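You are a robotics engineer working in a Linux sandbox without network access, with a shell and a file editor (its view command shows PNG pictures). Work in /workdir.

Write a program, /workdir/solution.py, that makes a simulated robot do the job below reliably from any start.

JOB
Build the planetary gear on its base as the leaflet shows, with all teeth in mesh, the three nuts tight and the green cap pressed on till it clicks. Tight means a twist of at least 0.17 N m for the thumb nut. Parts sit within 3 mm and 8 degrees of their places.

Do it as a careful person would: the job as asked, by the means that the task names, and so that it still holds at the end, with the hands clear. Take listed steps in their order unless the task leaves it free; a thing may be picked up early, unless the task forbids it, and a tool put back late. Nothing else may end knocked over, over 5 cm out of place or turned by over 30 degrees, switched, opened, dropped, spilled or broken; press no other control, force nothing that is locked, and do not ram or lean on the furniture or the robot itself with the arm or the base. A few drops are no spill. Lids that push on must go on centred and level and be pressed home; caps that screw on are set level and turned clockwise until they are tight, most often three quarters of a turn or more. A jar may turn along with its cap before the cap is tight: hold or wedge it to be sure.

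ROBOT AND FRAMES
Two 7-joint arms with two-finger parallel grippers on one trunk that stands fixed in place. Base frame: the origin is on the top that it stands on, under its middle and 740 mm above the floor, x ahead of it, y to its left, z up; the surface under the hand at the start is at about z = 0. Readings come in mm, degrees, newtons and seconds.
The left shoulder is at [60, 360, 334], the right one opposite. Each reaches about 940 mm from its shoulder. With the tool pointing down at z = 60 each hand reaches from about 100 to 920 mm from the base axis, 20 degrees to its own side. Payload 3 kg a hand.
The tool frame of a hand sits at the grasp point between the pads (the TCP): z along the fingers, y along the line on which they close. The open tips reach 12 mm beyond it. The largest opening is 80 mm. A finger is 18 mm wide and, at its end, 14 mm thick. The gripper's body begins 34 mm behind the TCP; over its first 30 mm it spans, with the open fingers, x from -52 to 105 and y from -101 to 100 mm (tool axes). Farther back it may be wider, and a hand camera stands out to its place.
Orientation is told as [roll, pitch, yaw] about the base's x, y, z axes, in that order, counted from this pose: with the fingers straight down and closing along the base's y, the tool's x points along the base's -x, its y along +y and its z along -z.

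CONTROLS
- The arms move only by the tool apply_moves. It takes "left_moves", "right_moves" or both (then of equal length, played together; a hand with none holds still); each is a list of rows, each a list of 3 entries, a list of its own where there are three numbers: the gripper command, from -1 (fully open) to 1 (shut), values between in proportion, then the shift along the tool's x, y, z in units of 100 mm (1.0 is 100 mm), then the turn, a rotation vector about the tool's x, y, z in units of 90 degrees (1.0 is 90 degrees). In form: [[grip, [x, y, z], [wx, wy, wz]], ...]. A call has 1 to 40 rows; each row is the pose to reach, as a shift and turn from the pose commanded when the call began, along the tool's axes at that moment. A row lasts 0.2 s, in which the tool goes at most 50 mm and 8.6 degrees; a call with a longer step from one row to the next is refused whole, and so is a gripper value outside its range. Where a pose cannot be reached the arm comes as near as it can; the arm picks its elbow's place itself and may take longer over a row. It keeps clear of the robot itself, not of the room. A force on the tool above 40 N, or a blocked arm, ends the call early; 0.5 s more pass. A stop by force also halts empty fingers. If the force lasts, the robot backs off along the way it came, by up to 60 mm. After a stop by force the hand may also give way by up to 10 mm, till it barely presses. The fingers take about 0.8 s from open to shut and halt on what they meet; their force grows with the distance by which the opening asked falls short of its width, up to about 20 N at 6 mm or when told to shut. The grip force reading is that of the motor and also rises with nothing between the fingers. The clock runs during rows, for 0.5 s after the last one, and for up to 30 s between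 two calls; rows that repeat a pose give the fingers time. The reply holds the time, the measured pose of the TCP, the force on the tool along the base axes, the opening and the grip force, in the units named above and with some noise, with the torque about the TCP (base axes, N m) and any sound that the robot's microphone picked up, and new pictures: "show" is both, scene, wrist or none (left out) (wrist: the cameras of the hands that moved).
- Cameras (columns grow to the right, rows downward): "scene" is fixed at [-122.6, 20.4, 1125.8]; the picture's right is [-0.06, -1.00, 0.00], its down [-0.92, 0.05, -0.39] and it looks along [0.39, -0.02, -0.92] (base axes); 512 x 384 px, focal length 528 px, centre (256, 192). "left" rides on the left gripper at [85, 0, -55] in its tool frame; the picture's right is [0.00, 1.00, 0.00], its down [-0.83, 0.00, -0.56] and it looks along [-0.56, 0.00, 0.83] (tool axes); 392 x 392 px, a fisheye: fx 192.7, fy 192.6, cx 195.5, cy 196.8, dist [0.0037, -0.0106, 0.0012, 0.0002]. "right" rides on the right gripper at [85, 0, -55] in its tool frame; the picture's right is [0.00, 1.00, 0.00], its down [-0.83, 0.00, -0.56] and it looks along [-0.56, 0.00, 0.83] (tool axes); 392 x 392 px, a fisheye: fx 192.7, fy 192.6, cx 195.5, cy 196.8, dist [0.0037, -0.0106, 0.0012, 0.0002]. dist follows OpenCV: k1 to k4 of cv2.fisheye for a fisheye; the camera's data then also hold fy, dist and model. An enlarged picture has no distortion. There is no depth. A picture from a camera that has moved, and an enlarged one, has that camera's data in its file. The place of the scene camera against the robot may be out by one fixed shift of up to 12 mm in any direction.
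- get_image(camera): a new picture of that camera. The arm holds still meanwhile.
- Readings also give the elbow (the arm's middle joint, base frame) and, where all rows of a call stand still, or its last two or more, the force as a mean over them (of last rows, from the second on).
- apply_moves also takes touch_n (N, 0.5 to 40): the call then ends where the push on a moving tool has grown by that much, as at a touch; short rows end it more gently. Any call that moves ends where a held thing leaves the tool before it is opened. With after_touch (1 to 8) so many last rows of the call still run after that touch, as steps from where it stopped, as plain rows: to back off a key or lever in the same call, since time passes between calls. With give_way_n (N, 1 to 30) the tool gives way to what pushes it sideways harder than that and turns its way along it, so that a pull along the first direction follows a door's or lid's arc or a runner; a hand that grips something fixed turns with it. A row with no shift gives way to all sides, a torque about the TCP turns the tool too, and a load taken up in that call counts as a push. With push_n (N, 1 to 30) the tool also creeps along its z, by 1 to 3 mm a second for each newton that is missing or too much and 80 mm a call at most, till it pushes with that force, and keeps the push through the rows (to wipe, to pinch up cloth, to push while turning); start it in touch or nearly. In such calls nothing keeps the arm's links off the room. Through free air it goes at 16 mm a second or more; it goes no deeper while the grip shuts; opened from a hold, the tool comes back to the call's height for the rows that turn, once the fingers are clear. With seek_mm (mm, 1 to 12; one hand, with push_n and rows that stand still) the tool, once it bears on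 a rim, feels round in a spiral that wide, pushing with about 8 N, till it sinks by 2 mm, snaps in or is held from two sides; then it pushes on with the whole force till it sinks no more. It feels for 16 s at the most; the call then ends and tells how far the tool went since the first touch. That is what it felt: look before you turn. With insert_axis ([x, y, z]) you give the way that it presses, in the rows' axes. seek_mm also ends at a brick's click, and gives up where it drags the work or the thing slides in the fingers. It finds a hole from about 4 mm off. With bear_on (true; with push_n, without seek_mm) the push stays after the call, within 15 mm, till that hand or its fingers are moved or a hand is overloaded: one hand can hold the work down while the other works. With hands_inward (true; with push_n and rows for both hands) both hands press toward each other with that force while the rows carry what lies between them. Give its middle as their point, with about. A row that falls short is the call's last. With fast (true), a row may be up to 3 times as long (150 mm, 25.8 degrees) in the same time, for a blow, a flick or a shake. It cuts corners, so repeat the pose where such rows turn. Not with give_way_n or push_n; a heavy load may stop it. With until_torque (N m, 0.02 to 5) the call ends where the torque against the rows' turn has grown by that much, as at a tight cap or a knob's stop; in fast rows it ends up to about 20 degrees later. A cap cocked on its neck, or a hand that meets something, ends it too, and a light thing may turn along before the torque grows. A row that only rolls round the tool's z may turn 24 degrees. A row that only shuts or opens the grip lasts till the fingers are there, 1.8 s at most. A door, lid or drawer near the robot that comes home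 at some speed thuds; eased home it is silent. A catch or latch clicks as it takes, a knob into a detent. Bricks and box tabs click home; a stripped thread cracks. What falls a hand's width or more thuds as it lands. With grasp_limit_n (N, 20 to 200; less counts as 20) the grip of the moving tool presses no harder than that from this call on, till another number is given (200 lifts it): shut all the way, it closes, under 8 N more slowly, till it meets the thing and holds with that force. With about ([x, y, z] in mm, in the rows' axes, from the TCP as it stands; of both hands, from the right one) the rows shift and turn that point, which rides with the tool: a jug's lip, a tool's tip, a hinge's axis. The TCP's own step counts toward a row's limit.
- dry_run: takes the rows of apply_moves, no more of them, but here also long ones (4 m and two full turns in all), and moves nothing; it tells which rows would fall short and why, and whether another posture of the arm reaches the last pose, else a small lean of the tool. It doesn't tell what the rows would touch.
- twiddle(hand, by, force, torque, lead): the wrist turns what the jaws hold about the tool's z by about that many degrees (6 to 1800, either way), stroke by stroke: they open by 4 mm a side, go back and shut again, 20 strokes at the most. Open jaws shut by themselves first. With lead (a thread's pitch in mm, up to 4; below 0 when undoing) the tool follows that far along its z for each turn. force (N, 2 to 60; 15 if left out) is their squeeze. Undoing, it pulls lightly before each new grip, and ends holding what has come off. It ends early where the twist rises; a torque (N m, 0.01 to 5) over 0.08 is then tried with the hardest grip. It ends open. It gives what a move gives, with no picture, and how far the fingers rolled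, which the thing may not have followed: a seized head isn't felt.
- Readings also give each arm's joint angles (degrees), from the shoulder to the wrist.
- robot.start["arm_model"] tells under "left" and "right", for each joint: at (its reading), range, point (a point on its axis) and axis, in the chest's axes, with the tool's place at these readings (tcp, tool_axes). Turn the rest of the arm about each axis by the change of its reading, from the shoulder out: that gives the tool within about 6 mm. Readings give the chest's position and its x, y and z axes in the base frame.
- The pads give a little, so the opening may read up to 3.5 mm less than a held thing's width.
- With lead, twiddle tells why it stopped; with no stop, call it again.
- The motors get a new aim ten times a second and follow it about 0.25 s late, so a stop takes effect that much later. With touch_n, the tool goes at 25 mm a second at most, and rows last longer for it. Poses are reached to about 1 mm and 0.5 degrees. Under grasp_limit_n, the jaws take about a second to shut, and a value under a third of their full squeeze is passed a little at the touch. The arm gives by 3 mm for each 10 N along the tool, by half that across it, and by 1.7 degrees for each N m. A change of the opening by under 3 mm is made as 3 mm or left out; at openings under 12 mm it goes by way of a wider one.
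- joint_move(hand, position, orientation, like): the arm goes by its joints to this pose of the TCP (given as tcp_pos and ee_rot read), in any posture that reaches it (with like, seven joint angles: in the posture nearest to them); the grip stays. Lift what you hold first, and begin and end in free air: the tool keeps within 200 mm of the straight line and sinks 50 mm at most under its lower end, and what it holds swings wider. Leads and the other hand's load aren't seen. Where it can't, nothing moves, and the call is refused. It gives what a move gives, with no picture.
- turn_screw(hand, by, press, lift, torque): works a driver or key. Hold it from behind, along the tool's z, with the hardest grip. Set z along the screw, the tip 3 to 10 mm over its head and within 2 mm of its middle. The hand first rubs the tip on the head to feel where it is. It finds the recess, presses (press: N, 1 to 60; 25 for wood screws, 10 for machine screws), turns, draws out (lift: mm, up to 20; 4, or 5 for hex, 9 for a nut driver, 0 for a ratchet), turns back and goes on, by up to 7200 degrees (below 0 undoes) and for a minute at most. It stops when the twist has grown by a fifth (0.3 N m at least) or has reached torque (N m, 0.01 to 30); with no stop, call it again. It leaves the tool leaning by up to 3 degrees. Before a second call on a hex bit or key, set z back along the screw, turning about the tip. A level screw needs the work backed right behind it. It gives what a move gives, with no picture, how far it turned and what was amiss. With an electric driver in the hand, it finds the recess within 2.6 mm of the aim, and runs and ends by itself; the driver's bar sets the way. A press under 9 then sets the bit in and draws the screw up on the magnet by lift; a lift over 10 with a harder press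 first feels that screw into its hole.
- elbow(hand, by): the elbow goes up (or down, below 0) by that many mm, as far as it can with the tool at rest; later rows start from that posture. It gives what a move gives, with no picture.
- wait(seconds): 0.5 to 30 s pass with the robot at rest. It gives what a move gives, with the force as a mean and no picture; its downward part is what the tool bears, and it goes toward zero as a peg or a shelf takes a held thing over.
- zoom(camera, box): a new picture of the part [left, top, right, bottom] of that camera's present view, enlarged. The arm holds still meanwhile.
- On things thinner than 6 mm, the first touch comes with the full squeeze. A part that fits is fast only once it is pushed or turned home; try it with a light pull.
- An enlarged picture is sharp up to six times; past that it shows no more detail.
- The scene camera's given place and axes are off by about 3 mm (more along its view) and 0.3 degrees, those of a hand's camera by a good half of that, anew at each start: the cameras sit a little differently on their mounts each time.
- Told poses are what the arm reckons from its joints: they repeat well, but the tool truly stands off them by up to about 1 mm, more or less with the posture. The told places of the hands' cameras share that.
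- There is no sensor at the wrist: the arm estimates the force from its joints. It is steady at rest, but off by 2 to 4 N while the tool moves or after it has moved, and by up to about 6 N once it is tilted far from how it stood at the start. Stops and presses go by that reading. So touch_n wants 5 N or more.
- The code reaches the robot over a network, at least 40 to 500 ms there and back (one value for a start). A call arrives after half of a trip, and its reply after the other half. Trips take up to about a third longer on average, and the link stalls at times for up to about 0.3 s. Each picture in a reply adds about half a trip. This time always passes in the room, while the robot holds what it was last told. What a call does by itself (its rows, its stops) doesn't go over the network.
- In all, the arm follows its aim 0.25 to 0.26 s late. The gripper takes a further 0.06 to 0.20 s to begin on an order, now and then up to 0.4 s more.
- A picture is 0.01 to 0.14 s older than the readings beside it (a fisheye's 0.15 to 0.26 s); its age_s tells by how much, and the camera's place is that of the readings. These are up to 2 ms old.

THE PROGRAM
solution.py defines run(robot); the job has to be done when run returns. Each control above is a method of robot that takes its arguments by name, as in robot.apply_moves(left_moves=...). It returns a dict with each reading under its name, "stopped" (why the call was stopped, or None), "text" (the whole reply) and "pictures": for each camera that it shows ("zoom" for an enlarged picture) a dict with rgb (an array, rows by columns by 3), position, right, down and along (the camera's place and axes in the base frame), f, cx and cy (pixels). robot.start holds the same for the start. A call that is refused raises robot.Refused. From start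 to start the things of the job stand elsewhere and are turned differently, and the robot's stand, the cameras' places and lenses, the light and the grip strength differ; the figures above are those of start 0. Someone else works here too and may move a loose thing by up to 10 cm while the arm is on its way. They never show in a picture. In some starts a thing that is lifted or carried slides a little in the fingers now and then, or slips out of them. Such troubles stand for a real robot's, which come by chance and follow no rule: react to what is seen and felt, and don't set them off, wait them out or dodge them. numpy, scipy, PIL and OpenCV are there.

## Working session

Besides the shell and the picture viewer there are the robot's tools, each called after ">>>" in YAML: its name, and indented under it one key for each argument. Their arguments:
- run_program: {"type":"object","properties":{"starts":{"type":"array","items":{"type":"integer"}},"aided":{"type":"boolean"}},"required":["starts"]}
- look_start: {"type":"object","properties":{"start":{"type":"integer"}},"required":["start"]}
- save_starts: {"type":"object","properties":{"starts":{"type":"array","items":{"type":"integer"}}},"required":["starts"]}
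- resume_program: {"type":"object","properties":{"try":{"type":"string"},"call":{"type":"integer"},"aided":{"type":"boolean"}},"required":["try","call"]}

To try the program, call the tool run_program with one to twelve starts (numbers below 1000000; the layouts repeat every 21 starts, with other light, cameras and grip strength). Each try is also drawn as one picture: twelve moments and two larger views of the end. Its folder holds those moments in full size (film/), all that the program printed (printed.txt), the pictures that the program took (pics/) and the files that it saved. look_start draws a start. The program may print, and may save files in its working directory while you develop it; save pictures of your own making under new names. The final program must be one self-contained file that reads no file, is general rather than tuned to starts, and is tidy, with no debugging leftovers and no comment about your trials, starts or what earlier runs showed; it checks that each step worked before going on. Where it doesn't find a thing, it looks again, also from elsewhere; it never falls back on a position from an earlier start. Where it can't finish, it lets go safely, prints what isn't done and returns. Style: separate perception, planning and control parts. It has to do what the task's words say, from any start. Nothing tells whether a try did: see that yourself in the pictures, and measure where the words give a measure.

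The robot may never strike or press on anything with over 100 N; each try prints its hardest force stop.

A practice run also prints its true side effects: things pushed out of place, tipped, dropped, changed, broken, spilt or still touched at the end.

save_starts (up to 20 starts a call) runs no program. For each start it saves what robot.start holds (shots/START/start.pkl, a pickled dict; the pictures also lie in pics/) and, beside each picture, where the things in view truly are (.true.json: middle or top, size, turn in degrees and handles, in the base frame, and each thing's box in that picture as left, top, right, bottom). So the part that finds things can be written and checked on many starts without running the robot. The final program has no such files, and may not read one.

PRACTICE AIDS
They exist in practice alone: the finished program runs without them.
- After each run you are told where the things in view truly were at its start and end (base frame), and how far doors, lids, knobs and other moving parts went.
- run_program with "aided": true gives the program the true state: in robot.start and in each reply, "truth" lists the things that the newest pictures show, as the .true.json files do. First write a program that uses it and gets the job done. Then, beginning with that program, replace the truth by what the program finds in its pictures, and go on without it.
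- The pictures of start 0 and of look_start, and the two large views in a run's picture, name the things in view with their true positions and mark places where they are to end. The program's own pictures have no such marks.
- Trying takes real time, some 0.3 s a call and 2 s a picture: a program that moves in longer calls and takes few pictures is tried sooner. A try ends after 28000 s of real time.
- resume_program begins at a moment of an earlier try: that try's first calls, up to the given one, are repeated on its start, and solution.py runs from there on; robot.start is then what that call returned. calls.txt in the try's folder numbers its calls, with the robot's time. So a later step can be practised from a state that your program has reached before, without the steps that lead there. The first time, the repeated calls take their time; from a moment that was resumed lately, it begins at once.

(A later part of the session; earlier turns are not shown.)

```bash
cd /workdir/dev; cat dbg.py; cat lg.sh; cat build.py
```

```text
# ---- development wrapper ----
import pickle as _pk, traceback as _tb, time as _time
np.set_printoptions(precision=2, suppress=True, linewidth=170)
_LOG = open('log.txt', 'w', buffering=1)
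_S = {'n': 0, 't': 0.0, 'k': 0, 'job': None}
def _log(*a): print(f"[{_S['n']} {_S['t']:.0f}]", *a, file=_LOG)
_print = print; _T0 = _time.time()
def print(*a, **k):
    if 'file' in k: return _print(*a, **k)
    _print(f"[{_S['n']} {_S['t']:.0f}]", *a); _print('PRINT', *a, file=_LOG)
class _Proxy:
    def __init__(s, r): s._r = r; s.start = r.start; s.Refused = r.Refused
    def __getattr__(s, name):
        f = getattr(s._r, name)
        def call(**kw):
            _S['n'] += 1
            r = f(**kw)
            if r.get('time'): _S['t'] = r['time']
            if r.get('truth'): _S['truth'] = r['truth']
            side = kw.get('hand') or ('left' if 'left_moves' in kw else 'right' if 'right_moves' in kw else None)
            o = {k: v for k, v in kw.items() if not k.endswith('_moves')}
            if name == 'dry_run':
                if 'fall short' in r['text']: _log('  dry', side, r['text'][:260].replace('\n', ' '))
            elif side and side + '_tcp_pos' in r:
                extra = [l for l in r['text'].split('\n') if not l.startswith(('left_', 'right_', 'time', 'chest', 'left joints', 'right joints', 'stopped'))]
                _log(' ', name[:5], side[0], len(kw.get(side + '_moves', [])), o or '', r[side + '_tcp_pos'], r[side + '_ee_rot'], 'F', r[side + '_ft_force'], 'T', r[side + '_torque'], 'o', r[side + '_opening'], 'q', [round(q) for q in r[side + '_joint angles']], (r['stopped'] or '')[:70 if 'touch_n' in kw else 200], ' | '.join(extra)[:400])
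            else: _log(' ', name, o)
            return r
        return call
def _P(p): return (p.R.copy(), p.p.copy())
def _pose_text(p): return f"{p.p} yaw {p.yaw:.1f} tilt {p.tilt:.1f}"
def _kind(b): return getattr(b, 'kind', None)
def _shot(name, view, before, bodies, others):
    _S['k'] += 1
    tag = f"L{_S['n']:04d}_{name}"
    pic = dict(rgb=view.rgb, f=view.focal[0], fy=view.focal[1], cx=view.centre[0] + .5, cy=view.centre[1] + .5, dist=view.distortion, model='fisheye' if view.distortion is not None else None)
    _pk.dump(dict(pic=pic, pose=_P(view.pose), before=before, after=[(b.kind, _P(b.pose)) for b in bodies], fingers=view.fingers), open(tag + '.pkl', 'wb'))
    k = 2
    im = cv2.resize((255 * (view.rgb / 255.) ** .75).astype(np.uint8), None, fx=k, fy=k, interpolation=cv2.INTER_CUBIC)
    for i, b in enumerate(bodies):
        for x, y in view.project(b.pose.apply(visible_edges(view, b, list(bodies) + list(others))[0])):
            cv2.circle(im, (int(((x + .5) * k - .5) * 8), int(((y + .5) * k - .5) * 8)), 7, ((0, 255, 0), (255, 0, 255), (0, 255, 255))[i % 3], -1, cv2.LINE_AA, 3)
    cv2.putText(im, tag, (5, 22), 0, .7, (255, 255, 255), 2)
    cv2.imwrite(tag + '.jpg', im[..., ::-1], [cv2.IMWRITE_JPEG_QUALITY, 88])
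def _wrap(cls, name):
    def deco(g):
        f = getattr(cls, name)
        setattr(cls, name, lambda *a, **k: g(f, *a, **k))
    return deco
@_wrap(Camera, 'look')
def _(f, self, *a, **k):
    view = f(self, *a, **k); _S['view'] = view; arm = _S['job'].arms[self.side]
    view.fingers = (_P(arm.tool), arm.opening)
    return view
@_wrap(Overhead, '__init__')
def _(f, self, view, blockers):
    _shot('survey', view, [], [], []); f(self, view, blockers)
_NAMES = {'bush': 'bush', 'planet': 'planet gear', 'sun': 'sun', 'nut': 'nut', 'cap': 'cap', 'wheel': 'wheel', 'carrier': 'carrier', 'bridge': 'bridge', 'ring': 'ring'}
def _truth(kind, at, radius=130):
    t = _S.get('truth') or []
    t = t['things'] if isinstance(t, dict) else t
    return [(x['centre'], x['size'], x['yaw'], x['tilt']) for x in t if _NAMES[kind] in x['name'] and norm(np.array(x['centre'][:2]) - at[:2]) < radius]
_lf = locate_fallen
def locate_fallen(views, part, others, span):
    before = [(b.kind, _P(b.pose)) for b in [part] + [o for o in others if _kind(o)]]; old = part.middle; t0 = _time.process_time()
    r = _lf(views, part, others, span)
    _log('HUNT', part.kind, span, f'support {r:.2f} cpu {_time.process_time() - t0:.0f}', 'middle', part.middle, _pose_text(part.pose), 'moved', part.middle - old, 'TRUTH', _truth(part.kind, old))
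    for i, view in enumerate(views): _shot(f'hunt{i}_{span:.0f}_{part.kind}', view, before, [part], others)
    return r
_hn = height_of_nut
def height_of_nut(*a):
    r = _hn(*a); _log('NUT GAP', round(r, 2)); return r
@_wrap(Job, 'survey')
def _(f, self):
    f(self); t = self.table
    _log('SURVEY base', _pose_text(t.base.pose), 'leaflet', t.leaflet and t.leaflet.pose.p, [(p.kind, p.pose.p[:2].round().tolist(), round(p.pose.yaw)) for p in t.loose], 'doubtful', [p.kind for p in t.loose if p.doubtful], 'astray', [p.kind for p in t.loose if p.astray])
_ll = locate_loose
def locate_loose(view, part, others, *a, **k):
    before = [(b.kind, _P(b.pose)) for b in [part] + [o for o in others if _kind(o)]]; old = part.pose
    r = _ll(view, part, others, *a, **k)
    _log('SIGHT', part.kind, f'support {r:.2f}', _pose_text(part.pose), 'moved', part.pose.p - old.p)
    _shot('sight_' + part.kind, view, before, [part], others); return r
_lh = locate_held
def locate_held(view, part, tool):
    old = tool.inverse() @ part.pose; _S['heldbefore'] = (part.kind, _P(part.pose))
    r = _lh(view, part, tool); d = tool.inverse() @ part.pose
    _log('   HELD', part.kind, f'{r[0]:.2f}', 'SLID' if r[1] else '', 'shift', d.p - old.p, 'turn', Rotation.from_matrix(d.R @ old.R.T).as_rotvec(degrees=True))
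    _S['heldpart'] = part
    return r
_lg = locate_gear
def locate_gear(view, base, built, others, *a, **k):
    t = _S['job'].table; bodies = [base] + list(built); old = {b: b.pose for b in bodies}; t0 = _time.process_time()
    support = _lg(view, base, built, others, *a, **k); part = _S.pop('heldpart', None)
    _log('GEAR', f'cpu {_time.process_time() - t0:.1f} base {support[base]:.2f}', base.pose.p, f'yaw {base.pose.yaw:.2f} tilt {base.pose.tilt:.2f}', 'moved', base.pose.p - old[base].p)
    text = []
    for slot, p in t.built.items():
        if support[p] > 0:
            loc = (base.pose.inverse() @ p.pose).p - slot.pose.p
            text.append(f"{slot.name.replace('planet ', 'p')} {support[p]:.2f} ({loc[0]:.1f},{loc[1]:.1f}) {t.turn_of(slot):.1f}")
    if text: _log('      ', ' | '.join(text))
    before = [(b.kind, _P(old[b])) for b in bodies] + ([_S['heldbefore']] if part else [])
    _shot(('held_' + part.kind) if part else 'check', view, before, bodies + ([part] if part else []), others)
    return support
@_wrap(Job, 'choose')
def _(f, self, *a, **k):
    p = f(self, *a, **k)
    if p:
        R = self.arms[p.side].reach
        _log('PLAN', p.slot.name if p.slot else 'relay ' + p.part.kind, p.side, f'cost {p.cost:.1f} lean {p.grip.lean} tilt {p.part.pose.tilt:.0f}>{p.goal.tilt:.0f}', p.grasp.p, R.split(p.grasp)[:4].round(), '->', p.release.p, R.split(p.release)[:4].round())
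    else: _log('PLAN none')
    return p
@_wrap(Job, 'lower')
def _(f, self, arm, seat, *a, **k):
    _log('SEAT', seat.p, Rotation.from_matrix(seat.R @ DOWN).as_euler('xyz', degrees=True))
    r = f(self, arm, seat, *a, **k); _log('LOWER short', np.round(r, 2), 'off', arm.tool.p - seat.p); return r
def _dump(job):
    t = job.table
    held = job.held and (job.held[0].side, t.loose.index(job.held[1]), (_P(job.held[2].pose), job.held[2].width, job.held[2].lean), _P(job.held[3]))
    _pk.dump(dict(n=_S['n'], arms={s: dict(aim=_P(a.aim), tool=_P(a.tool), grip=a.grip, opening=a.opening, model=a.model, joints=a.joints, mount=_P(a.camera.mount), sample=dict(a.camera.sample), shoulder=a.reach.shoulder) for s, a in job.arms.items()},
                  base=_P(t.base.pose), leaflet=t.leaflet and _P(t.leaflet.pose), loose=[(p.kind, _P(p.pose)) for p in t.loose], built={s.name: _P(p.pose) for s, p in t.built.items()}, parked=job.parked, stands={'a': _P(job.stand)}, held=held),
             open(f"S{_S['n']:04d}.pkl", 'wb'))
@_wrap(Job, 'fill')
def _(f, self, slots):
    _dump(self); _log('=== FILL', [s.name for s in slots], 'WALL', round((_time.time() - _T0) / 60, 1), 'cpu', round(_time.process_time()))
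    if STOP_AT and slots[0].name.startswith(STOP_AT): raise SystemExit
    f(self, slots)
def _restore(robot, path):
    d = _pk.load(open(path, 'rb')); job = Job.__new__(Job); job.arms = {}; _S['n'] = d['n']
    for s, a in d['arms'].items():
        arm = job.arms[s] = Arm.__new__(Arm); cam = arm.camera = Camera.__new__(Camera)
        arm.robot = cam.robot = robot; arm.side = cam.side = s
        arm.aim, arm.tool, arm.grip, arm.opening, arm.reach = Pose(*a['aim']), Pose(*a['tool']), a['grip'], a['opening'], Reach(a['shoulder'])
        cam.mount, cam.sample = Pose(*a['mount']), a['sample']
        arm.model = a.get('model') or _pk.load(open('/workdir/shots/9/start.pkl', 'rb'))['arm_model'][s]; arm.joints = robot.start[s + '_joint angles']; arm.heard = ''; arm.lately = arm.tool
    _A = Arm; globals()['Arm'] = lambda r, s: job.arms[s]
    job.__init__(robot); globals()['Arm'] = _A
    t = job.table; t.base = Part('base', Pose(*d['base'])); t.leaflet = Body(LEAFLET, Pose(*d['leaflet']))
    t.loose = [Part(k, Pose(*p)) for k, p in d['loose']]
    names = {s.name: s for step in job.steps for s in step}
    t.built = {names[n]: Part(names[n].kind, Pose(*p)) for n, p in d['built'].items()}
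    job.parked, job.stand = d['parked'], Pose(*list(d['stands'].values())[0]); job.stand.p[2] = 2.0
    return job
@_wrap(Job, '__init__')
def _(f, self, robot):
    _S['job'] = self; f(self, robot)
    _log('MOUNT', {s: a.camera.mount.p for s, a in self.arms.items()})
_run = run
def run(robot):
    robot = _Proxy(robot)
    try:
        if RESUME:
            job = _restore(robot, RESUME)
            if 'experiment' in globals(): experiment(job, robot)
            else:
                for step in job.steps:
                    if any(slot not in job.table.built for slot in step): job.work_through(step)
                job.withdraw()
        else: _run(robot)
    except SystemExit: print('stopped for practice')
    except Exception: print(_tb.format_exc())
#!/bin/bash
# brief log: lg.sh run [from] [to]
f=$(ls -d /workdir/runs/$1*)/log.txt
awk -v a=${2:-0} -v b=${3:-99999} '{n=substr($1,2)+0; if ($1=="PRINT"||(n>=a&&n<=b)) print}' $f | grep -E "${4:-FILL|PLAN|SIGHT|HELD|GEAR|SEAT|LOWER|PRINT|stopped|push_n|twidd|dry |\|}" | cut -c1-${5:-260}
import sys,glob,argparse
ap=argparse.ArgumentParser(); ap.add_argument('--final',action='store_true'); ap.add_argument('--resume'); ap.add_argument('--stop'); ap.add_argument('--extra'); a=ap.parse_args()
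s=''.join(open(f).read() for f in sorted(glob.glob('/workdir/dev/p[0-9]*.py')))
if not a.final:
    s+=f'\nRESUME={a.resume!r}\nSTOP_AT={a.stop!r}\n'+open('/workdir/dev/dbg.py').read()
    if a.extra: s+=open(a.extra).read()
compile(s,'solution.py','exec'); open('/workdir/solution.py','w').write(s); print(len(s.splitlines()),'lines')
```

```bash
cd /workdir; sed -n 286,331p dev/p4_plan.py; dev/lg.sh 018 200 470 "FILL|HELD|SEAT|LOWER|PRINT|\| |carrier" 250 | grep -v "apply\|joint" | head -150
```

```text
    def approach(self, side, part, grip, points):
        """(cost, opening) of coming down around the part; in a tight place the fingers open less."""
        for extra, room in ((0.0, WIDE_ROOM), (4.0, NARROW_ROOM)):
            cost = extra + self.effort(side, part.pose @ grip.pose, grip.opening(room), points)
            if cost < math.inf:
                break
        return cost, grip.opening(room)

    def opening_for(self, plan):
        return self.approach(plan.side, plan.part, plan.grip, self.obstacles(plan.part.pose.p, but=plan.part))[1]

    def pickups(self, side, part, grips, instead=None):
        """The (cost, grip) of those grips by which the part can be taken, the easiest first."""
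        points = self.obstacles(part.pose.p, but=instead or part)
        found = [(self.approach(side, part, grip, points)[0], grip) for grip in grips]
        return sorted((pickup for pickup in found if pickup[0] < math.inf), key=lambda pickup: pickup[0])

    def seatings(self, side, slots, grips, but):
        """For each grip, the (cost, goal, slot) at which the hand can let go of the part."""
        points = self.obstacles(self.table.base.pose.p, but)
        known, found = {}, {grip: [] for grip in grips}
        for slot in slots:
            goal = self.table.goal(slot)
            for turn, grip in itertools.product(range(0, 360, PERIOD.get(slot.kind, 10)), grips):
                turned = goal.turned(turn)
                tool = turned @ grip.pose
                key = (slot, *np.round(np.r_[tool.p, 50 * tool.R[:, 0]], 1))
                if key not in known:
                    known[key] = self.effort(side, tool, grip.opening(NARROW_ROOM), points)
                if known[key] < math.inf:
                    found[grip].append((known[key], turned, slot))
        return found

    def direct(self, slots, parts, sides):
        """Plans that take one of the parts straight to one of the slots."""
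        grips, plans = building_grips(slots[0].kind), []
        for side in sides:
            seatings = self.seatings(side, slots, grips, but=parts[0])
            for part in parts:
                for cost, grip in self.pickups(side, part, grips):
                    options = [(more + abs(wrap(goal.yaw - part.pose.yaw)) / 200, goal, slot)
                               for more, goal, slot in seatings[grip]]
                    for more, goal, slot in sorted(options, key=lambda option: option[0])[:3]:
                        plans.append(Plan(cost + more, side, part, grip, goal, slot))
        return sorted(plans, key=lambda plan: plan.cost)

PRINT Trouble: the right arm was stopped: stopped in row 2 (right hand): the held thing left the tool; the commanded pose is now the measured one.
[206 324]    HELD planet 0.93  shift [ 0.77 -0.06 -0.22] turn [ 0.   -0.01 -3.43]
[206 324]        bush 0.82 (0.4,0.2) -0.0 | carrier 1 0.94 (0.2,-0.3) 1.1 | ring 1 0.77 (0.1,0.2) -0.0 | p1c 0.74 (1.2,-0.0) -2.9 | p1a 0.94 (-0.9,-0.1) -1.1
[206 324] SEAT [260.16 -11.77  53.56] [  0.1    0.12 -48.09]
[210 330] LOWER short 7.84 off [ 0.74 -0.33  7.84]
[213 333]    HELD planet 0.90 SLID shift [ 2.37 -0.53 -0.43] turn [ 1.57  5.9  -5.4 ]
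[213 333]        bush 0.90 (0.0,0.5) -0.0 | carrier 1 0.92 (-0.2,0.1) 0.2 | ring 1 0.74 (0.0,-0.3) -0.2 | p1c 0.71 (0.8,-0.1) -4.8 | p1a 0.93 (-0.7,-0.1) -1.4
PRINT Trouble: the planet has slid too far in the fingers.
[224 356] SURVEY base [295.68  -9.13   2.61] yaw 0.4 tilt 0.0 leaflet [488.  20.   4.] [('ring', [175.0, -212.0], 20), ('bridge', [510.0, -310.0], -5), ('wheel', [541.0, 370.0], 10), ('planet', [319.0, 149.0], 0), ('planet', [226.0, -464.0], -15), ('
[224 356] === FILL ['planet 1b'] WALL 18.9 cpu 75
[241 389]    HELD planet 0.93  shift [-0.06 -0.06 -0.35] turn [ 0.12  0.07 -0.33]
[241 389]        bush 0.90 (-0.6,0.4) 0.0 | carrier 1 0.89 (-0.8,-0.1) 0.4 | ring 1 0.80 (-0.4,-0.5) 0.1 | p1c 0.57 (0.7,-0.8) -2.3
[241 389] SEAT [258.81  -9.7   52.78] [  0.22  -0.17 -55.24]
[245 395] LOWER short 0.62 off [ 0.39 -0.2   0.62]
[250 400]        bush 0.39 (-0.1,-0.4) 0.0 | carrier 1 0.85 (-0.1,-0.5) 0.6 | ring 1 0.72 (-0.1,-0.7) 0.1 | p1c 0.82 (-0.1,0.2) -1.2 | p1a 0.86 (-0.8,-0.4) -1.2 | p1b 0.83 (-0.3,-0.8) -0.2
[250 400] === FILL ['sun 1'] WALL 19.9 cpu 77
[264 416]    HELD sun 0.86  shift [-0.09  0.13  0.04] turn [ 0.01 -0.03 -0.14]
[264 416]        bush 0.78 (-0.2,-0.2) 0.0 | carrier 1 0.90 (0.1,-0.8) 1.4 | ring 1 0.73 (0.2,-1.0) 0.2 | p1c 0.84 (0.4,0.0) -0.7 | p1a 0.93 (-0.7,-0.7) -0.8 | p1b 0.95 (-0.0,-1.3) 0.0
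[264 416] SEAT [295.36 -10.07  60.97] [ -0.19   0.03 -28.77]
[268 422] LOWER short 0.73 off [-0.06 -0.03  0.73]
[273 427]        carrier 1 0.74 (0.4,-0.7) -0.1 | ring 1 0.69 (0.0,-0.8) 0.1 | p1c 0.84 (-0.1,-0.0) 0.5 | p1a 0.86 (-0.5,-0.4) -0.7 | p1b 0.89 (-0.2,-0.9) -0.2 | sun 1 0.78 (0.0,-0.7) 0.8
[273 427] === FILL ['carrier 2'] WALL 21.5 cpu 78
[275 427] PLAN carrier 2 left cost 3.1 lean 0.0 tilt 0>0 [431.61 187.11  23.  ] [410. -25.  23.  13.] -> [313.18  -9.69  71.15] [448. -56.  71.  56.]
[278 430] SIGHT carrier support 0.94 [415.7 191.5   0. ] yaw 49.2 tilt 0.0 moved [1.7  0.65 0.  ]
[280 430] PLAN carrier 2 left cost 3.0 lean 0.0 tilt 0>0 [433.38 188.13  23.  ] [411. -25.  23.  14.] -> [313.18  -9.69  71.15] [448. -56.  71.  56.]
[287 442]    HELD carrier 0.94  shift [ 0.35  0.05 -1.39] turn [0.16 0.42 0.11]
[287 442]        carrier 1 0.75 (0.2,-0.3) 1.0 | ring 1 0.79 (0.3,-0.6) -0.0 | p1c 0.80 (0.2,0.0) 0.4 | p1a 0.83 (-0.1,-0.2) -0.7 | p1b 0.81 (0.1,-0.7) -0.3 | sun 1 0.89 (0.5,-0.6) 1.0
[287 442] SEAT [313.41 -10.28  70.87] [ 0.26 -0.52  1.31]
[290 447] LOWER short 0.43 off [ 0.69 -0.22  0.43]
[295 452]        carrier 1 0.80 (-0.5,-0.0) -0.1 | ring 1 0.71 (0.0,-0.6) 0.1 | p1c 0.80 (0.2,0.0) -1.3 | p1a 0.84 (-0.1,-0.1) 0.3 | p1b 0.82 (-0.1,-0.5) -0.5 | sun 1 0.61 (1.0,-0.9) 1.4 | carrier 2 0.79 (1.0,-1.2) 1.1
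[295 452] === FILL ['ring 2'] WALL 22.9 cpu 80
[309 468]    HELD ring 0.75  shift [-1.57  0.36 -0.  ] turn [ 0.01  0.02 -1.19]
[309 468]        ring 1 0.72 (0.1,-0.6) 0.2 | p1c 0.42 (0.1,0.2) 1.9 | p1a 0.73 (0.1,-0.2) 0.4 | p1b 0.67 (-0.0,-0.3) -0.3 | sun 1 0.40 (1.0,-0.8) 1.7 | carrier 2 0.65 (1.1,-1.7) 1.0
[309 468] SEAT [348.27  15.53  66.44] [  0.01  -0.02 -66.31]
[313 476] LOWER short -0.34 off [ 0.63 -0.03 -0.34]
[318 480]        carrier 1 0.79 (-0.6,0.1) -0.9 | ring 1 0.63 (0.2,-0.6) 0.1 | p1c 0.82 (0.3,0.1) -1.3 | p1a 0.75 (0.1,-0.2) 0.4 | p1b 0.74 (0.1,-0.5) -0.4 | sun 1 0.64 (1.1,-1.0) 1.7 | carrier 2 0.85 (1.2,-1.4) 1.0 | ring 2 0.73 (0.4,-0.5) 0.2
[318 480] === FILL ['planet 2a', 'planet 2b', 'planet 2c'] WALL 24.9 cpu 84
PRINT Trouble: the right arm was stopped: stopped in row 9 (right hand): the held thing left the tool; the commanded pose is now the measured one.
[349 542] === FILL ['planet 2a', 'planet 2b', 'planet 2c'] WALL 28.4 cpu 107
[363 567] === FILL ['planet 2a', 'planet 2b', 'planet 2c'] WALL 29.3 cpu 110
[377 582]    HELD planet 0.94 SLID shift [0.24 0.06 0.13] turn [ -0.16   0.   -14.55]
[377 582]        bush 0.67 (-0.4,-0.1) -0.0 | carrier 1 1.00 (0.0,-0.3) 0.8 | ring 1 0.71 (0.3,-0.7) 0.3 | p1c 0.88 (0.5,0.2) -1.2 | p1a 0.80 (0.0,0.1) 0.3 | p1b 1.00 (0.3,-0.6) -1.0 | sun 1 0.73 (1.7,-0.9) 0.3 | carrier 2 0.93 (1.2,-1.1) 1.2 | ring 
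[377 582] SEAT [313.85 -42.18  78.01] [-0.16 -0.02 19.85]
[381 589] LOWER short 8.39 off [-0.05  0.28  8.39]
[384 591]    HELD planet 0.96  shift [ 0.08 -0.11 -0.06] turn [0.32 0.06 0.81]
[384 591]        ring 1 0.67 (0.1,-0.9) 0.5 | p1c 0.90 (0.7,0.1) -1.3 | p1a 0.93 (0.2,-0.2) 0.4 | sun 1 0.65 (2.2,-0.9) -0.5 | carrier 2 0.93 (1.5,-1.1) 1.6 | ring 2 0.86 (0.7,-0.5) 0.2
[384 591] SEAT [314.28 -42.44  77.12] [ 0.16 -0.08 19.91]
[388 597] LOWER short 9.78 off [ 0.22 -0.06  9.78]
[391 599]    HELD planet 0.91  shift [ 0.1  -0.13 -0.23] turn [ 0.47 -0.09  0.2 ]
[391 599]        ring 1 0.67 (0.2,-0.7) 0.5 | p1c 0.88 (1.1,-0.2) -1.8 | p1a 0.92 (0.4,-0.2) 1.3 | sun 1 0.61 (2.6,-1.2) 0.0 | carrier 2 0.92 (2.0,-1.7) 2.3 | ring 2 0.86 (0.7,-0.4) 0.1
[391 599] SEAT [316.11 -42.28  77.55] [ 0.31  0.07 18.12]
[395 604] LOWER short 9.95 off [0.19 0.18 9.95]
[398 606]    HELD planet 0.92  shift [ 0.11 -0.11 -0.3 ] turn [ 0.46 -0.11  0.11]
[398 606]        ring 1 0.74 (0.1,-0.7) 0.3 | p1c 0.87 (1.5,-0.5) -2.5 | p1a 0.96 (0.5,-0.5) 1.4 | sun 1 0.63 (3.1,-1.5) 0.4 | carrier 2 0.94 (2.5,-2.0) 3.4 | ring 2 0.88 (0.7,-0.4) -0.0
[398 606] SEAT [315.12 -42.51  77.4 ] [ 0.3   0.09 15.94]
[402 612] LOWER short 9.8 off [0.28 0.51 9.8 ]
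[405 614]    HELD planet 0.86  shift [ 0.15 -0.06 -0.37] turn [ 0.42 -0.08 -0.29]
[405 614]        ring 1 0.67 (0.3,-0.7) 0.2 | p1c 0.89 (1.6,-0.6) -2.5 | p1a 0.83 (0.5,-0.6) 1.2 | sun 1 0.64 (3.2,-1.6) 0.4 | carrier 2 0.93 (2.6,-2.1) 2.9 | ring 2 0.81 (0.8,-0.5) -0.0
[405 614] SEAT [316.2  -43.55  77.66] [ 0.25  0.06 16.47]
[409 620] LOWER short 9.24 off [0.5  0.75 9.24]
[412 621]    HELD planet 0.90 SLID shift [-0.04 -0.9  -0.44] turn [ 3.6  -0.83  1.86]
[412 621]        ring 1 0.74 (0.4,-0.7) 0.1 | p1c 0.90 (1.7,-0.7) -2.7 | p1a 0.84 (0.7,-0.6) 1.0 | sun 1 0.65 (3.4,-1.6) 0.2 | carrier 2 0.94 (2.7,-2.1) 3.0 | ring 2 0.80 (0.9,-0.6) 0.0
PRINT Trouble: the planet has slid too far in the fingers.
[423 644] === FILL ['planet 2a', 'planet 2b', 'planet 2c'] WALL 33.7 cpu 122
[438 670]    HELD planet 0.94  shift [ 0.55  0.09 -0.02] turn [-0.   -0.02  0.59]
[438 670]        ring 1 0.74 (0.4,-0.2) 0.1 | p1a 0.90 (0.6,-0.2) 1.1 | sun 1 1.00 (2.6,-0.9) 3.7 | carrier 2 0.94 (2.5,-1.5) 3.5 | ring 2 0.78 (1.1,-0.3) -0.0
[438 670] SEAT [313.   21.3  78.5] [-0.2   0.02 70.74]
[442 676] LOWER short 7.4 off [-0.3  0.2  7.4]
[445 678]    HELD planet 0.93 SLID shift [-1.14 -0.07 -0.42] turn [ 0.21 -7.3   3.67]
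[445 678]        ring 1 0.75 (0.1,-0.2) 0.0 | p1a 0.91 (0.3,-0.1) 1.3 | sun 1 0.73 (2.9,0.0) 1.0 | carrier 2 0.96 (2.5,0.9) 3.0 | ring 2 0.75 (0.9,0.1) -0.0
[445 678] SEAT [314.12  25.04  77.63] [ 0.24  7.3  74.75]
[449 684] LOWER short 10.17 off [-0.22  0.36 10.17]
[452 686]    HELD planet 0.95 SLID shift [-1.02 -0.29 -0.16] turn [ 0.79 -4.19  1.13]
[452 686]        ring 1 0.76 (0.3,-0.4) 0.2 | p1a 0.92 (0.8,0.3) 0.8 | carrier 2 0.93 (2.7,1.5) 2.8 | ring 2 0.77 (1.0,0.2) 0.0
PRINT Trouble: the planet has slid too far in the fingers.
[463 706] === FILL ['planet 2a', 'planet 2b', 'planet 2c'] WALL 36.1 cpu 132
PRINT Trouble: the planet has slid too far in the fingers.
PRINT Trouble: the right arm was stopped: stopped in row 8 (right hand): the held thing left the tool; the commanded pose is now the measured one.
PRINT Trouble: the right arm was stopped: stopped in row 12 (right hand): the held thing left the tool; the commanded pose is now the measured one.
PRINT Trouble: the planet 2c does not go into its place.
PRINT Trouble: the planet has slid too far in the fingers.
PRINT Trouble: the planet has slid too far in the fingers.
PRINT Trouble while withdrawing: the left arm was stopped: stopped in row 12 (left hand): the held thing left the tool; the commanded pose is now the measured one.
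PRINT Not done: stopped because the planet has slid too far in the fingers; not built in: planet 2c, sun 2, bridge, nut a, nut b, nut c, wheel, cap.
```

```bash
cd /workdir; for r in runs/016_* runs/017_* runs/018_*; do echo "== $r"; grep -E "PLAN (planet|sun|carrier|wheel|nut|cap|bridge|ring|bush)|LOWER" $r/log.txt | awk '/PLAN/{name=$4" "$5} /LOWER/{printf "%s:%s  ", name, $5} END{print ""}' | sed 's/ left//g; s/ right//g; s/planet /p/g; s/carrier /c/g'; done
```

```text
== runs/016_start10

== runs/016_start13
bush:0.87  c1:1.37  ring 1:0.66  p1c:0.34  p1a:0.78  p1b:0.53  sun 1:0.46  c2:0.61  ring 2:0.41  p2c:0.26  p2a:0.47  p2b:0.81  sun 2:1.0  bridge:10.92  bridge:0.48  nut a:7.5  nut b:7.09  nut c:6.75  wheel:5.64  wheel:6.44  wheel:6.04  wheel:6.54  wheel:6.64  wheel:5.74  wheel:6.22  wheel:6.32  wheel:6.52  wheel:6.68  wheel:6.38  wheel:6.58  wheel:6.06  wheel:5.56  wheel:0.76  cap:0.44  
== runs/016_start14

== runs/016_start16

== runs/016_start2

== runs/016_start3

== runs/016_start4

== runs/016_start6

== runs/016_start7

== runs/017_start25
bush:0.34  
== runs/017_start29
bush:0.69  c1:1.25  ring 1:0.66  p1a:1.14  p1c:0.53  p1b:0.42  sun 1:0.94  c2:0.57  ring 2:0.46  p2a:0.11  p2b:0.39  p2c:0.44  sun 2:0.84  bridge:0.73  nut a:7.58  nut b:9.0  nut b:7.12  nut c:0.53  
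== runs/017_start31
bush:0.88  c1:2.1  ring 1:0.54  p1b:0.67  p1a:0.24  p1c:8.42  p1c:1.1  sun 1:0.54  c2:-0.19  ring 2:0.24  p2c:0.45  p2a:0.13  p2b:0.3  sun 2:1.15  bridge:0.42  nut a:6.45  nut c:7.35  
== runs/017_start39
bush:0.47  c1:1.63  ring 1:0.74  p1a:0.46  p1c:0.5  p1b:0.1  sun 1:0.73  c2:0.8  ring 2:0.49  p2c:0.19  p2a:0.87  p2b:0.92  sun 2:0.56  bridge:0.9  nut a:6.01  nut c:7.12  nut b:7.01  wheel:1.0  cap:0.4  
== runs/018_start48
bush:0.12  c1:4.02  c1:1.56  ring 1:5.49  ring 1:0.54  p1c:0.69  p1a:0.47  p1b:7.84  p1b:0.62  sun 1:0.73  c2:0.43  ring 2:-0.34  p2c:8.39  p2c:9.78  p2c:9.95  p2c:9.8  p2c:9.24  p2a:7.4  p2a:10.17  p2c:8.8  p2b:0.71  p2a:10.14  p2a:10.16  p2a:14.24  p2a:9.45  p2a:0.99  p2c:9.73  p2c:9.76  p2c:9.65  p2c:9.18  p2c:10.38  p2c:9.69  p2c:10.45  p2c:9.22  p2c:9.31  
```

```bash
cd /workdir; dev/lg.sh 018 470 900 "FILL|HELD|SEAT|LOWER|PRINT|\| |carrier 2" 330 | grep -v "apply\|joint" | grep -v "^PRINT" | sed -E 's/^(\[[0-9 ]+\]) +.*(sun 1 .*)$/\1      \2/' | head -90; grep -c joint runs/018_start48/log.txt; grep " joint" runs/018_start48/log.txt | cut -c1-420
```

```text
[478 730]    HELD planet 0.94  shift [ 0.69  0.01 -0.24] turn [-0.07  0.02  0.04]
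[478 730]      sun 1 0.81 (2.6,1.1) 3.3 | carrier 2 0.91 (2.8,1.3) 2.9 | ring 2 0.85 (0.8,-0.0) 0.4
[478 730] SEAT [316.63 -39.19  78.6 ] [ 0.13 -0.12 41.2 ]
[482 736] LOWER short 8.8 off [-0.13  0.29  8.8 ]
[485 738]    HELD planet 0.92 SLID shift [ 1.12 -0.97 -0.96] turn [3.67 0.6  0.8 ]
[485 738]      sun 1 0.76 (2.7,1.1) 3.4 | carrier 2 0.91 (2.9,0.8) 3.8 | ring 2 0.86 (0.9,-0.1) 0.5
[496 759] === FILL ['planet 2a', 'planet 2b', 'planet 2c'] WALL 37.5 cpu 141
[511 784]    HELD planet 0.94  shift [ 0.12  0.04 -0.25] turn [ 0.01  0.01 -0.02]
[511 784]      sun 1 0.72 (2.3,1.3) 3.3 | carrier 2 0.94 (2.6,0.8) 3.8 | ring 2 0.85 (1.1,-0.1) 0.3
[511 784] SEAT [261.41 -11.27  78.09] [-0.09 -0.01 89.22]
[515 790] LOWER short 0.71 off [0.69 0.77 0.71]
[520 795]      sun 1 0.75 (3.0,0.9) 1.8 | carrier 2 0.85 (3.0,0.6) 2.4 | ring 2 0.74 (0.9,-0.1) -0.0 | p2b 0.77 (3.4,-0.8) -5.3
[520 795] === FILL ['planet 2a', 'planet 2c'] WALL 38.9 cpu 144
[537 825] === FILL ['planet 2a', 'planet 2c'] WALL 40.0 cpu 146
[551 842]    HELD planet 0.92  shift [ 0.01  0.01 -0.67] turn [-0.    0.02 -1.53]
[551 842]      sun 1 0.73 (3.1,0.3) 1.9 | carrier 2 0.91 (3.3,0.3) 2.0 | ring 2 0.88 (0.9,-0.2) -0.3
[551 842] SEAT [314.16  23.41  77.36] [  0.1   -0.11 -38.22]
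[555 847] LOWER short 10.14 off [ 0.54  0.19 10.14]
[558 849]    HELD planet 0.92  shift [ 0.04  0.11 -0.7 ] turn [-0.38  0.15 -1.1 ]
[558 849]      sun 1 0.73 (3.2,0.0) 1.5 | carrier 2 0.91 (3.4,0.1) 1.0 | ring 2 0.84 (1.0,-0.5) -0.5 | p2b 1.00 (3.7,-0.4) -5.6
[558 849] SEAT [314.76  24.11  77.34] [ -0.28  -0.26 -35.22]
[562 855] LOWER short 10.16 off [ 0.54 -0.61 10.16]
[565 857]    HELD planet 0.91  shift [ 0.15  0.18 -0.86] turn [-0.39  0.25 -0.96]
[565 857]      sun 1 0.68 (3.1,-0.0) 0.7 | carrier 2 0.93 (3.3,0.5) 0.5 | ring 2 0.86 (1.1,-0.6) -0.5 | p2b 0.75 (4.2,-0.7) 1.0
[565 857] SEAT [316.01  22.81  77.96] [ -0.28  -0.35 -35.31]
[568 862] LOWER short 14.24 off [ 0.39 -0.31 14.24]
[571 863]    HELD planet 0.92  shift [ 0.01  0.1  -0.68] turn [-0.39  0.25 -0.84]
[571 863]      sun 1 0.70 (3.4,-0.2) 2.6 | carrier 2 0.93 (3.1,-0.1) 0.1 | ring 2 0.88 (1.3,-0.2) -0.4
[571 863] SEAT [313.73  22.89  77.45] [ -0.29  -0.35 -35.38]
[575 869] LOWER short 9.45 off [0.47 0.21 9.45]
[578 871]    HELD planet 0.94  shift [ 0.02  0.07 -0.72] turn [-0.38  0.24 -0.65]
[578 871]      sun 1 0.71 (2.9,-0.4) 0.7 | carrier 2 0.93 (3.1,0.1) 1.3 | ring 2 0.88 (1.2,-0.5) -0.5 | p2b 1.00 (3.7,-0.6) 2.2
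[578 871] SEAT [313.09  22.54  77.51] [ -0.28  -0.34 -35.7 ]
[582 877] LOWER short 0.99 off [ 0.31 -0.24  0.99]
[587 882]      sun 1 0.69 (3.3,-0.2) 1.3 | carrier 2 0.87 (3.1,-0.6) 1.3 | ring 2 0.67 (1.6,-0.2) 0.1 | p2b 0.85 (3.3,-1.0) 0.4 | p2a 0.87 (2.2,-0.2) 1.4
[587 882] === FILL ['planet 2c'] WALL 43.9 cpu 152
[618 941] === FILL ['planet 2c'] WALL 47.3 cpu 173
[632 965] === FILL ['planet 2c'] WALL 47.8 cpu 174
[662 1017] === FILL ['planet 2c'] WALL 51.0 cpu 196
[678 1046]    HELD planet 0.93  shift [ 0.21 -0.06 -0.6 ] turn [ 0.02  0.03 -0.23]
[678 1046]      sun 1 0.86 (3.8,-0.4) 0.2 | carrier 2 0.95 (2.9,-0.4) 1.2 | ring 2 0.73 (1.4,0.4) -0.1 | p2b 1.00 (3.1,-0.5) 0.4
[678 1046] SEAT [316.23 -40.58  76.77] [  0.12   0.17 -75.11]
[682 1052] LOWER short 9.73 off [ 0.37 -0.22  9.73]
[685 1054]    HELD planet 0.96  shift [-0.02 -0.01 -0.47] turn [ 0.04 -0.31 -1.88]
[685 1054]      sun 1 0.91 (3.7,-1.8) 2.0 | carrier 2 0.94 (3.5,-1.2) 1.0 | ring 2 0.74 (1.4,0.7) -0.3 | p2b 0.39 (3.5,0.2) -0.5
[685 1054] SEAT [316.49 -41.46  76.84] [  0.13   0.52 -76.4 ]
[689 1059] LOWER short 9.76 off [0.11 0.06 9.76]
[692 1061]    HELD planet 0.96  shift [-0.04 -0.03 -0.19] turn [ 0.03 -0.25 -4.51]
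[692 1061]      sun 1 0.95 (3.8,-2.4) 1.9 | carrier 2 0.95 (3.7,-1.7) 0.8 | ring 2 0.75 (1.6,0.6) -0.4 | p2b 0.43 (3.6,0.1) -0.6
[692 1061] SEAT [316.5  -42.68  77.05] [  0.1    0.46 -78.89]
[696 1067] LOWER short 9.65 off [ 0.3  -0.32  9.65]
[699 1069]    HELD planet 0.94  shift [-0.05 -0.01 -0.16] turn [ 0.09 -0.2  -4.85]
[699 1069]      sun 1 0.91 (3.7,-2.9) 1.1 | carrier 2 0.96 (3.6,-2.2) -0.8 | ring 2 0.75 (1.8,0.3) -0.4 | p2b 0.43 (3.4,0.5) -0.7
[699 1069] SEAT [315.4  -41.51  77.32] [  0.16   0.41 -79.28]
[703 1075] LOWER short 9.18 off [ 0.6  -0.39  9.18]
[706 1077]    HELD planet 0.95  shift [ 0.03 -0.02 -0.28] turn [ 0.07 -0.3  -5.02]
[706 1077]      sun 1 0.95 (3.7,-3.2) 0.7 | carrier 2 0.93 (3.5,-2.6) -1.1 | ring 2 0.74 (1.7,0.1) -0.2 | p2b 0.38 (3.4,0.7) -1.2
[706 1077] SEAT [313.99 -43.35  76.52] [  0.14   0.51 -79.03]
[710 1082] LOWER short 10.38 off [ 0.71 -0.15 10.38]
[713 1084]    HELD planet 0.94  shift [ 0.05 -0.01 -0.3 ] turn [ 0.06 -0.26 -5.24]
[713 1084]      sun 1 1.00 (3.4,-3.3) -0.9 | carrier 2 0.86 (3.3,-2.6) -3.2 | ring 2 0.73 (1.6,0.0) -0.1 | p2b 0.93 (3.9,-0.4) -5.6
[713 1084] SEAT [314.23 -42.86  76.71] [  0.13   0.47 -75.49]
[717 1090] LOWER short 9.69 off [ 0.17 -0.54  9.69]
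[729 1112] === FILL ['planet 2c'] WALL 56.2 cpu 208
[744 1137]    HELD planet 0.86  shift [-0.09  0.04 -0.6 ] turn [-0.01  0.04 -0.02]
[744 1137]      sun 1 0.86 (3.2,-3.4) -1.5 | carrier 2 0.94 (3.3,-2.7) -2.5 | ring 2 0.69 (1.7,0.0) 0.0 | p2b 1.00 (3.7,-1.1) -4.0
[744 1137] SEAT [314.64 -43.52  77.65] [ -0.21   0.06 -91.99]
[748 1142] LOWER short 10.45 off [-0.24  0.02 10.45]
[751 1144]    HELD planet 0.93  shift [-0.18  0.08 -0.57] turn [-0.07 -0.28 -0.51]
[751 1144]      sun 1 0.83 (3.0,-3.5) -1.2 | carrier 2 0.95 (3.3,-2.9) -2.7 | ring 2 0.73 (1.9,-0.1) -0.1 | p2b 0.93 (3.6,-1.3) -3.5
[751 1144] SEAT [313.85 -43.67  78.08] [ -0.27   0.37 -92.01]
[755 1150] LOWER short 9.22 off [0.45 0.57 9.22]
[758 1152]    HELD planet 0.88 SLID shift [-1.25  0.28 -0.74] turn [-0.77 -4.69 -1.38]
[758 1152]      sun 1 0.95 (2.8,-3.7) -1.2 | carrier 2 0.96 (3.2,-3.0) -3.5 | ring 2 0.72 (2.1,-0.5) -0.1 | p2b 1.00 (3.6,-0.8) -1.8
[769 1173] === FILL ['planet 2c'] WALL 58.5 cpu 219
[784 1198]    HELD planet 0.93  shift [-0.02  0.01 -0.37] turn [ 0.04  0.01 -9.48]
[784 1198]      sun 1 1.00 (3.2,-3.6) -2.8 | carrier 2 0.95 (3.1,-3.0) -4.0 | ring 2 0.70 (1.7,-0.6) -0.2
[784 1198] SEAT [312.28 -44.12  77.49] [  0.02   0.09 -68.31]
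[788 1204] LOWER short 9.31 off [-0.08  0.02  9.31]
[791 1207]    HELD planet 0.92 SLID shift [-1.36  0.19 -0.37] turn [  0.26  -6.4  -13.82]
[791 1207]      sun 1 1.00 (3.3,-3.5) -8.6 | carrier 2 0.95 (2.9,-3.0) -5.2 | ring 2 0.72 (1.7,-0.6) -0.1
6
[6 20]   joint l 0 {'hand': 'left', 'position': [342.842712474619, 642.842712474619, 300.0], 'orientation': [0.0, 0.0, 45.00000000000001], 'like': [-45.0, -20, 0, 145, 0, 55, 0]} [342.7, 643.2, 300.0] [-0.1, -0.1, 44.7] F [0.5, 0.0, -1.5] T [-0.03, 0.09, -0.17] o 80.1 q [-44, -24, -2, 148, 0, 55, 0]  
[12 33]   joint r 0 {'hand': 'right', 'position': [342.842712474619, -642.842712474619, 300.0], 'orientation': [0.0, 0.0, -45.00000000000001], 'like': [-45.0, -20, 0, 145, 0, 55, 0]} [342.7, -643.1, 299.5] [-0.3, -0.2, -45.0] F [0.5, 0.2, 2.5] T [-0.1, 0.04, -0.11] o 80.1 q [-44, -24, -1, 148, -1, 55, 1]  
[38 67]   joint l 0 {'hand': 'left', 'position': [342.842712474619, 642.842712474619, 300.0], 'orientation': [0.0, 0.0, 45.00000000000001], 'like': [-45.0, -20, 0, 145, 0, 55, 0]} [342.6, 642.5, 299.6] [0.1, 0.1, 44.9] F [1.0, 0.0, 0.2] T [-0.11, 0.14, -0.2] o 34.7 q [-44, -24, -1, 148, -1, 56, 0]  
[155 259]   joint r 0 {'hand': 'right', 'position': [342.842712474619, -642.842712474619, 300.0], 'orientation': [0.0, 0.0, -45.00000000000001], 'like': [-45.0, -20, 0, 145, 0, 55, 0]} [342.8, -642.7, 300.2] [-0.1, 0.1, -45.2] F [-0.3, 0.9, 0.2] T [-0.16, -0.01, -0.07] o 24.8 q [-44, -24, -1, 148, -1, 56, 1]  
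[226 369]   joint l 0 {'hand': 'left', 'position': [342.842712474619, 642.842712474619, 300.0], 'orientation': [0.0, 0.0, 45.00000000000001], 'like': [-45.0, -20, 0, 145, 0, 55, 0]} [342.9, 642.8, 300.0] [-0.2, -0.1, 45.0] F [1.1, 1.0, 1.0] T [-0.05, 0.05, -0.1] o 80.1 q [-44, -24, -1, 148, 0, 55, 0]  
[523 805]   joint r 0 {'hand': 'right', 'position': [342.842712474619, -642.842712474619, 300.0], 'orientation': [0.0, 0.0, -45.00000000000001], 'like': [-45.0, -20, 0, 145, 0, 55, 0]} [343.0, -643.3, 300.1] [0.2, 0.0, -45.1] F [0.0, 0.1, 0.0] T [0.02, 0.05, -0.14] o 24.7 q [-44, -24, -1, 148, 0, 56, 0]  
```

```bash
cd /workdir; ls runs/018_start48 | grep -v "^L0\|^S0" | head -20; ls runs/018_start48 | grep "^L0" | grep jpg | sed -n '60,140p' | tr '\n' ' '; cat runs/018_start48/*.txt | grep -v "^\[" | grep -iE "sun|carrier|ring|planet" | cut -c1-260 | tail -40
```

```text
calls.txt
film
film.png
log.txt
pics
printed.txt
solution.py
L0429_sight_planet.jpg L0438_held_planet.jpg L0445_held_planet.jpg L0452_held_planet.jpg L0462_survey.jpg L0463_survey.jpg L0469_sight_planet.jpg L0478_held_planet.jpg L0485_held_planet.jpg L0495_survey.jpg L0496_survey.jpg L0502_sight_planet.jpg L0511_held_planet.jpg L0520_check.jpg L0527_sight_planet.jpg L0542_sight_planet.jpg L0551_held_planet.jpg L0558_held_planet.jpg L0565_held_planet.jpg L0571_held_planet.jpg L0578_held_planet.jpg L0587_check.jpg L0593_sight_planet.jpg L0610_hunt0_70_planet.jpg L0610_hunt1_70_planet.jpg L0618_hunt0_6_planet.jpg L0618_hunt1_6_planet.jpg L0622_sight_planet.jpg L0637_sight_planet.jpg L0654_hunt0_70_planet.jpg L0654_hunt1_70_planet.jpg L0662_hunt0_6_planet.jpg L0662_hunt1_6_planet.jpg L0669_sight_planet.jpg L0678_held_planet.jpg L0685_held_planet.jpg L0692_held_planet.jpg L0699_held_planet.jpg L0706_held_planet.jpg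 L0713_held_planet.jpg L0728_survey.jpg L0729_survey.jpg L0735_sight_planet.jpg L0744_held_planet.jpg L0751_held_planet.jpg L0758_held_planet.jpg L0768_survey.jpg L0769_survey.jpg L0775_sight_planet.jpg L0784_held_planet.jpg L0791_held_planet.jpg PRINT Trouble: the planet has slid too far in the fingers.
PRINT Trouble: the planet has slid too far in the fingers.
PRINT Trouble: the planet has slid too far in the fingers.
PRINT Trouble: the planet has slid too far in the fingers.
PRINT Trouble: the planet 2c does not go into its place.
PRINT Trouble: the planet has slid too far in the fingers.
PRINT Trouble: the planet has slid too far in the fingers.
PRINT Not done: stopped because the planet has slid too far in the fingers; not built in: planet 2c, sun 2, bridge, nut a, nut b, nut c, wheel, cap.
```

```bash
cd /workdir; python3 dev/mont.py 018 3 0295 0318 0377 0405 0587 0706; cat dev/mont.py
```

```text
import sys,glob,cv2,numpy as np
# usage: mont.py run pattern... -> pics/m1.png
run=glob.glob(f'/workdir/runs/{sys.argv[1]}*')[0]
cols=int(sys.argv[2]); fs=[f for p in sys.argv[3:] for f in sorted(glob.glob(f'{run}/L*{p}*.jpg'))]
size=min(784,1568//cols)
ims=[cv2.resize(cv2.imread(f),(size,size),interpolation=cv2.INTER_AREA) for f in fs]
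while len(ims)%cols: ims.append(ims[0]*0)
cv2.imwrite('/workdir/pics/m1.png',np.vstack([np.hstack(ims[i:i+cols]) for i in range(0,len(ims),cols)]))
```

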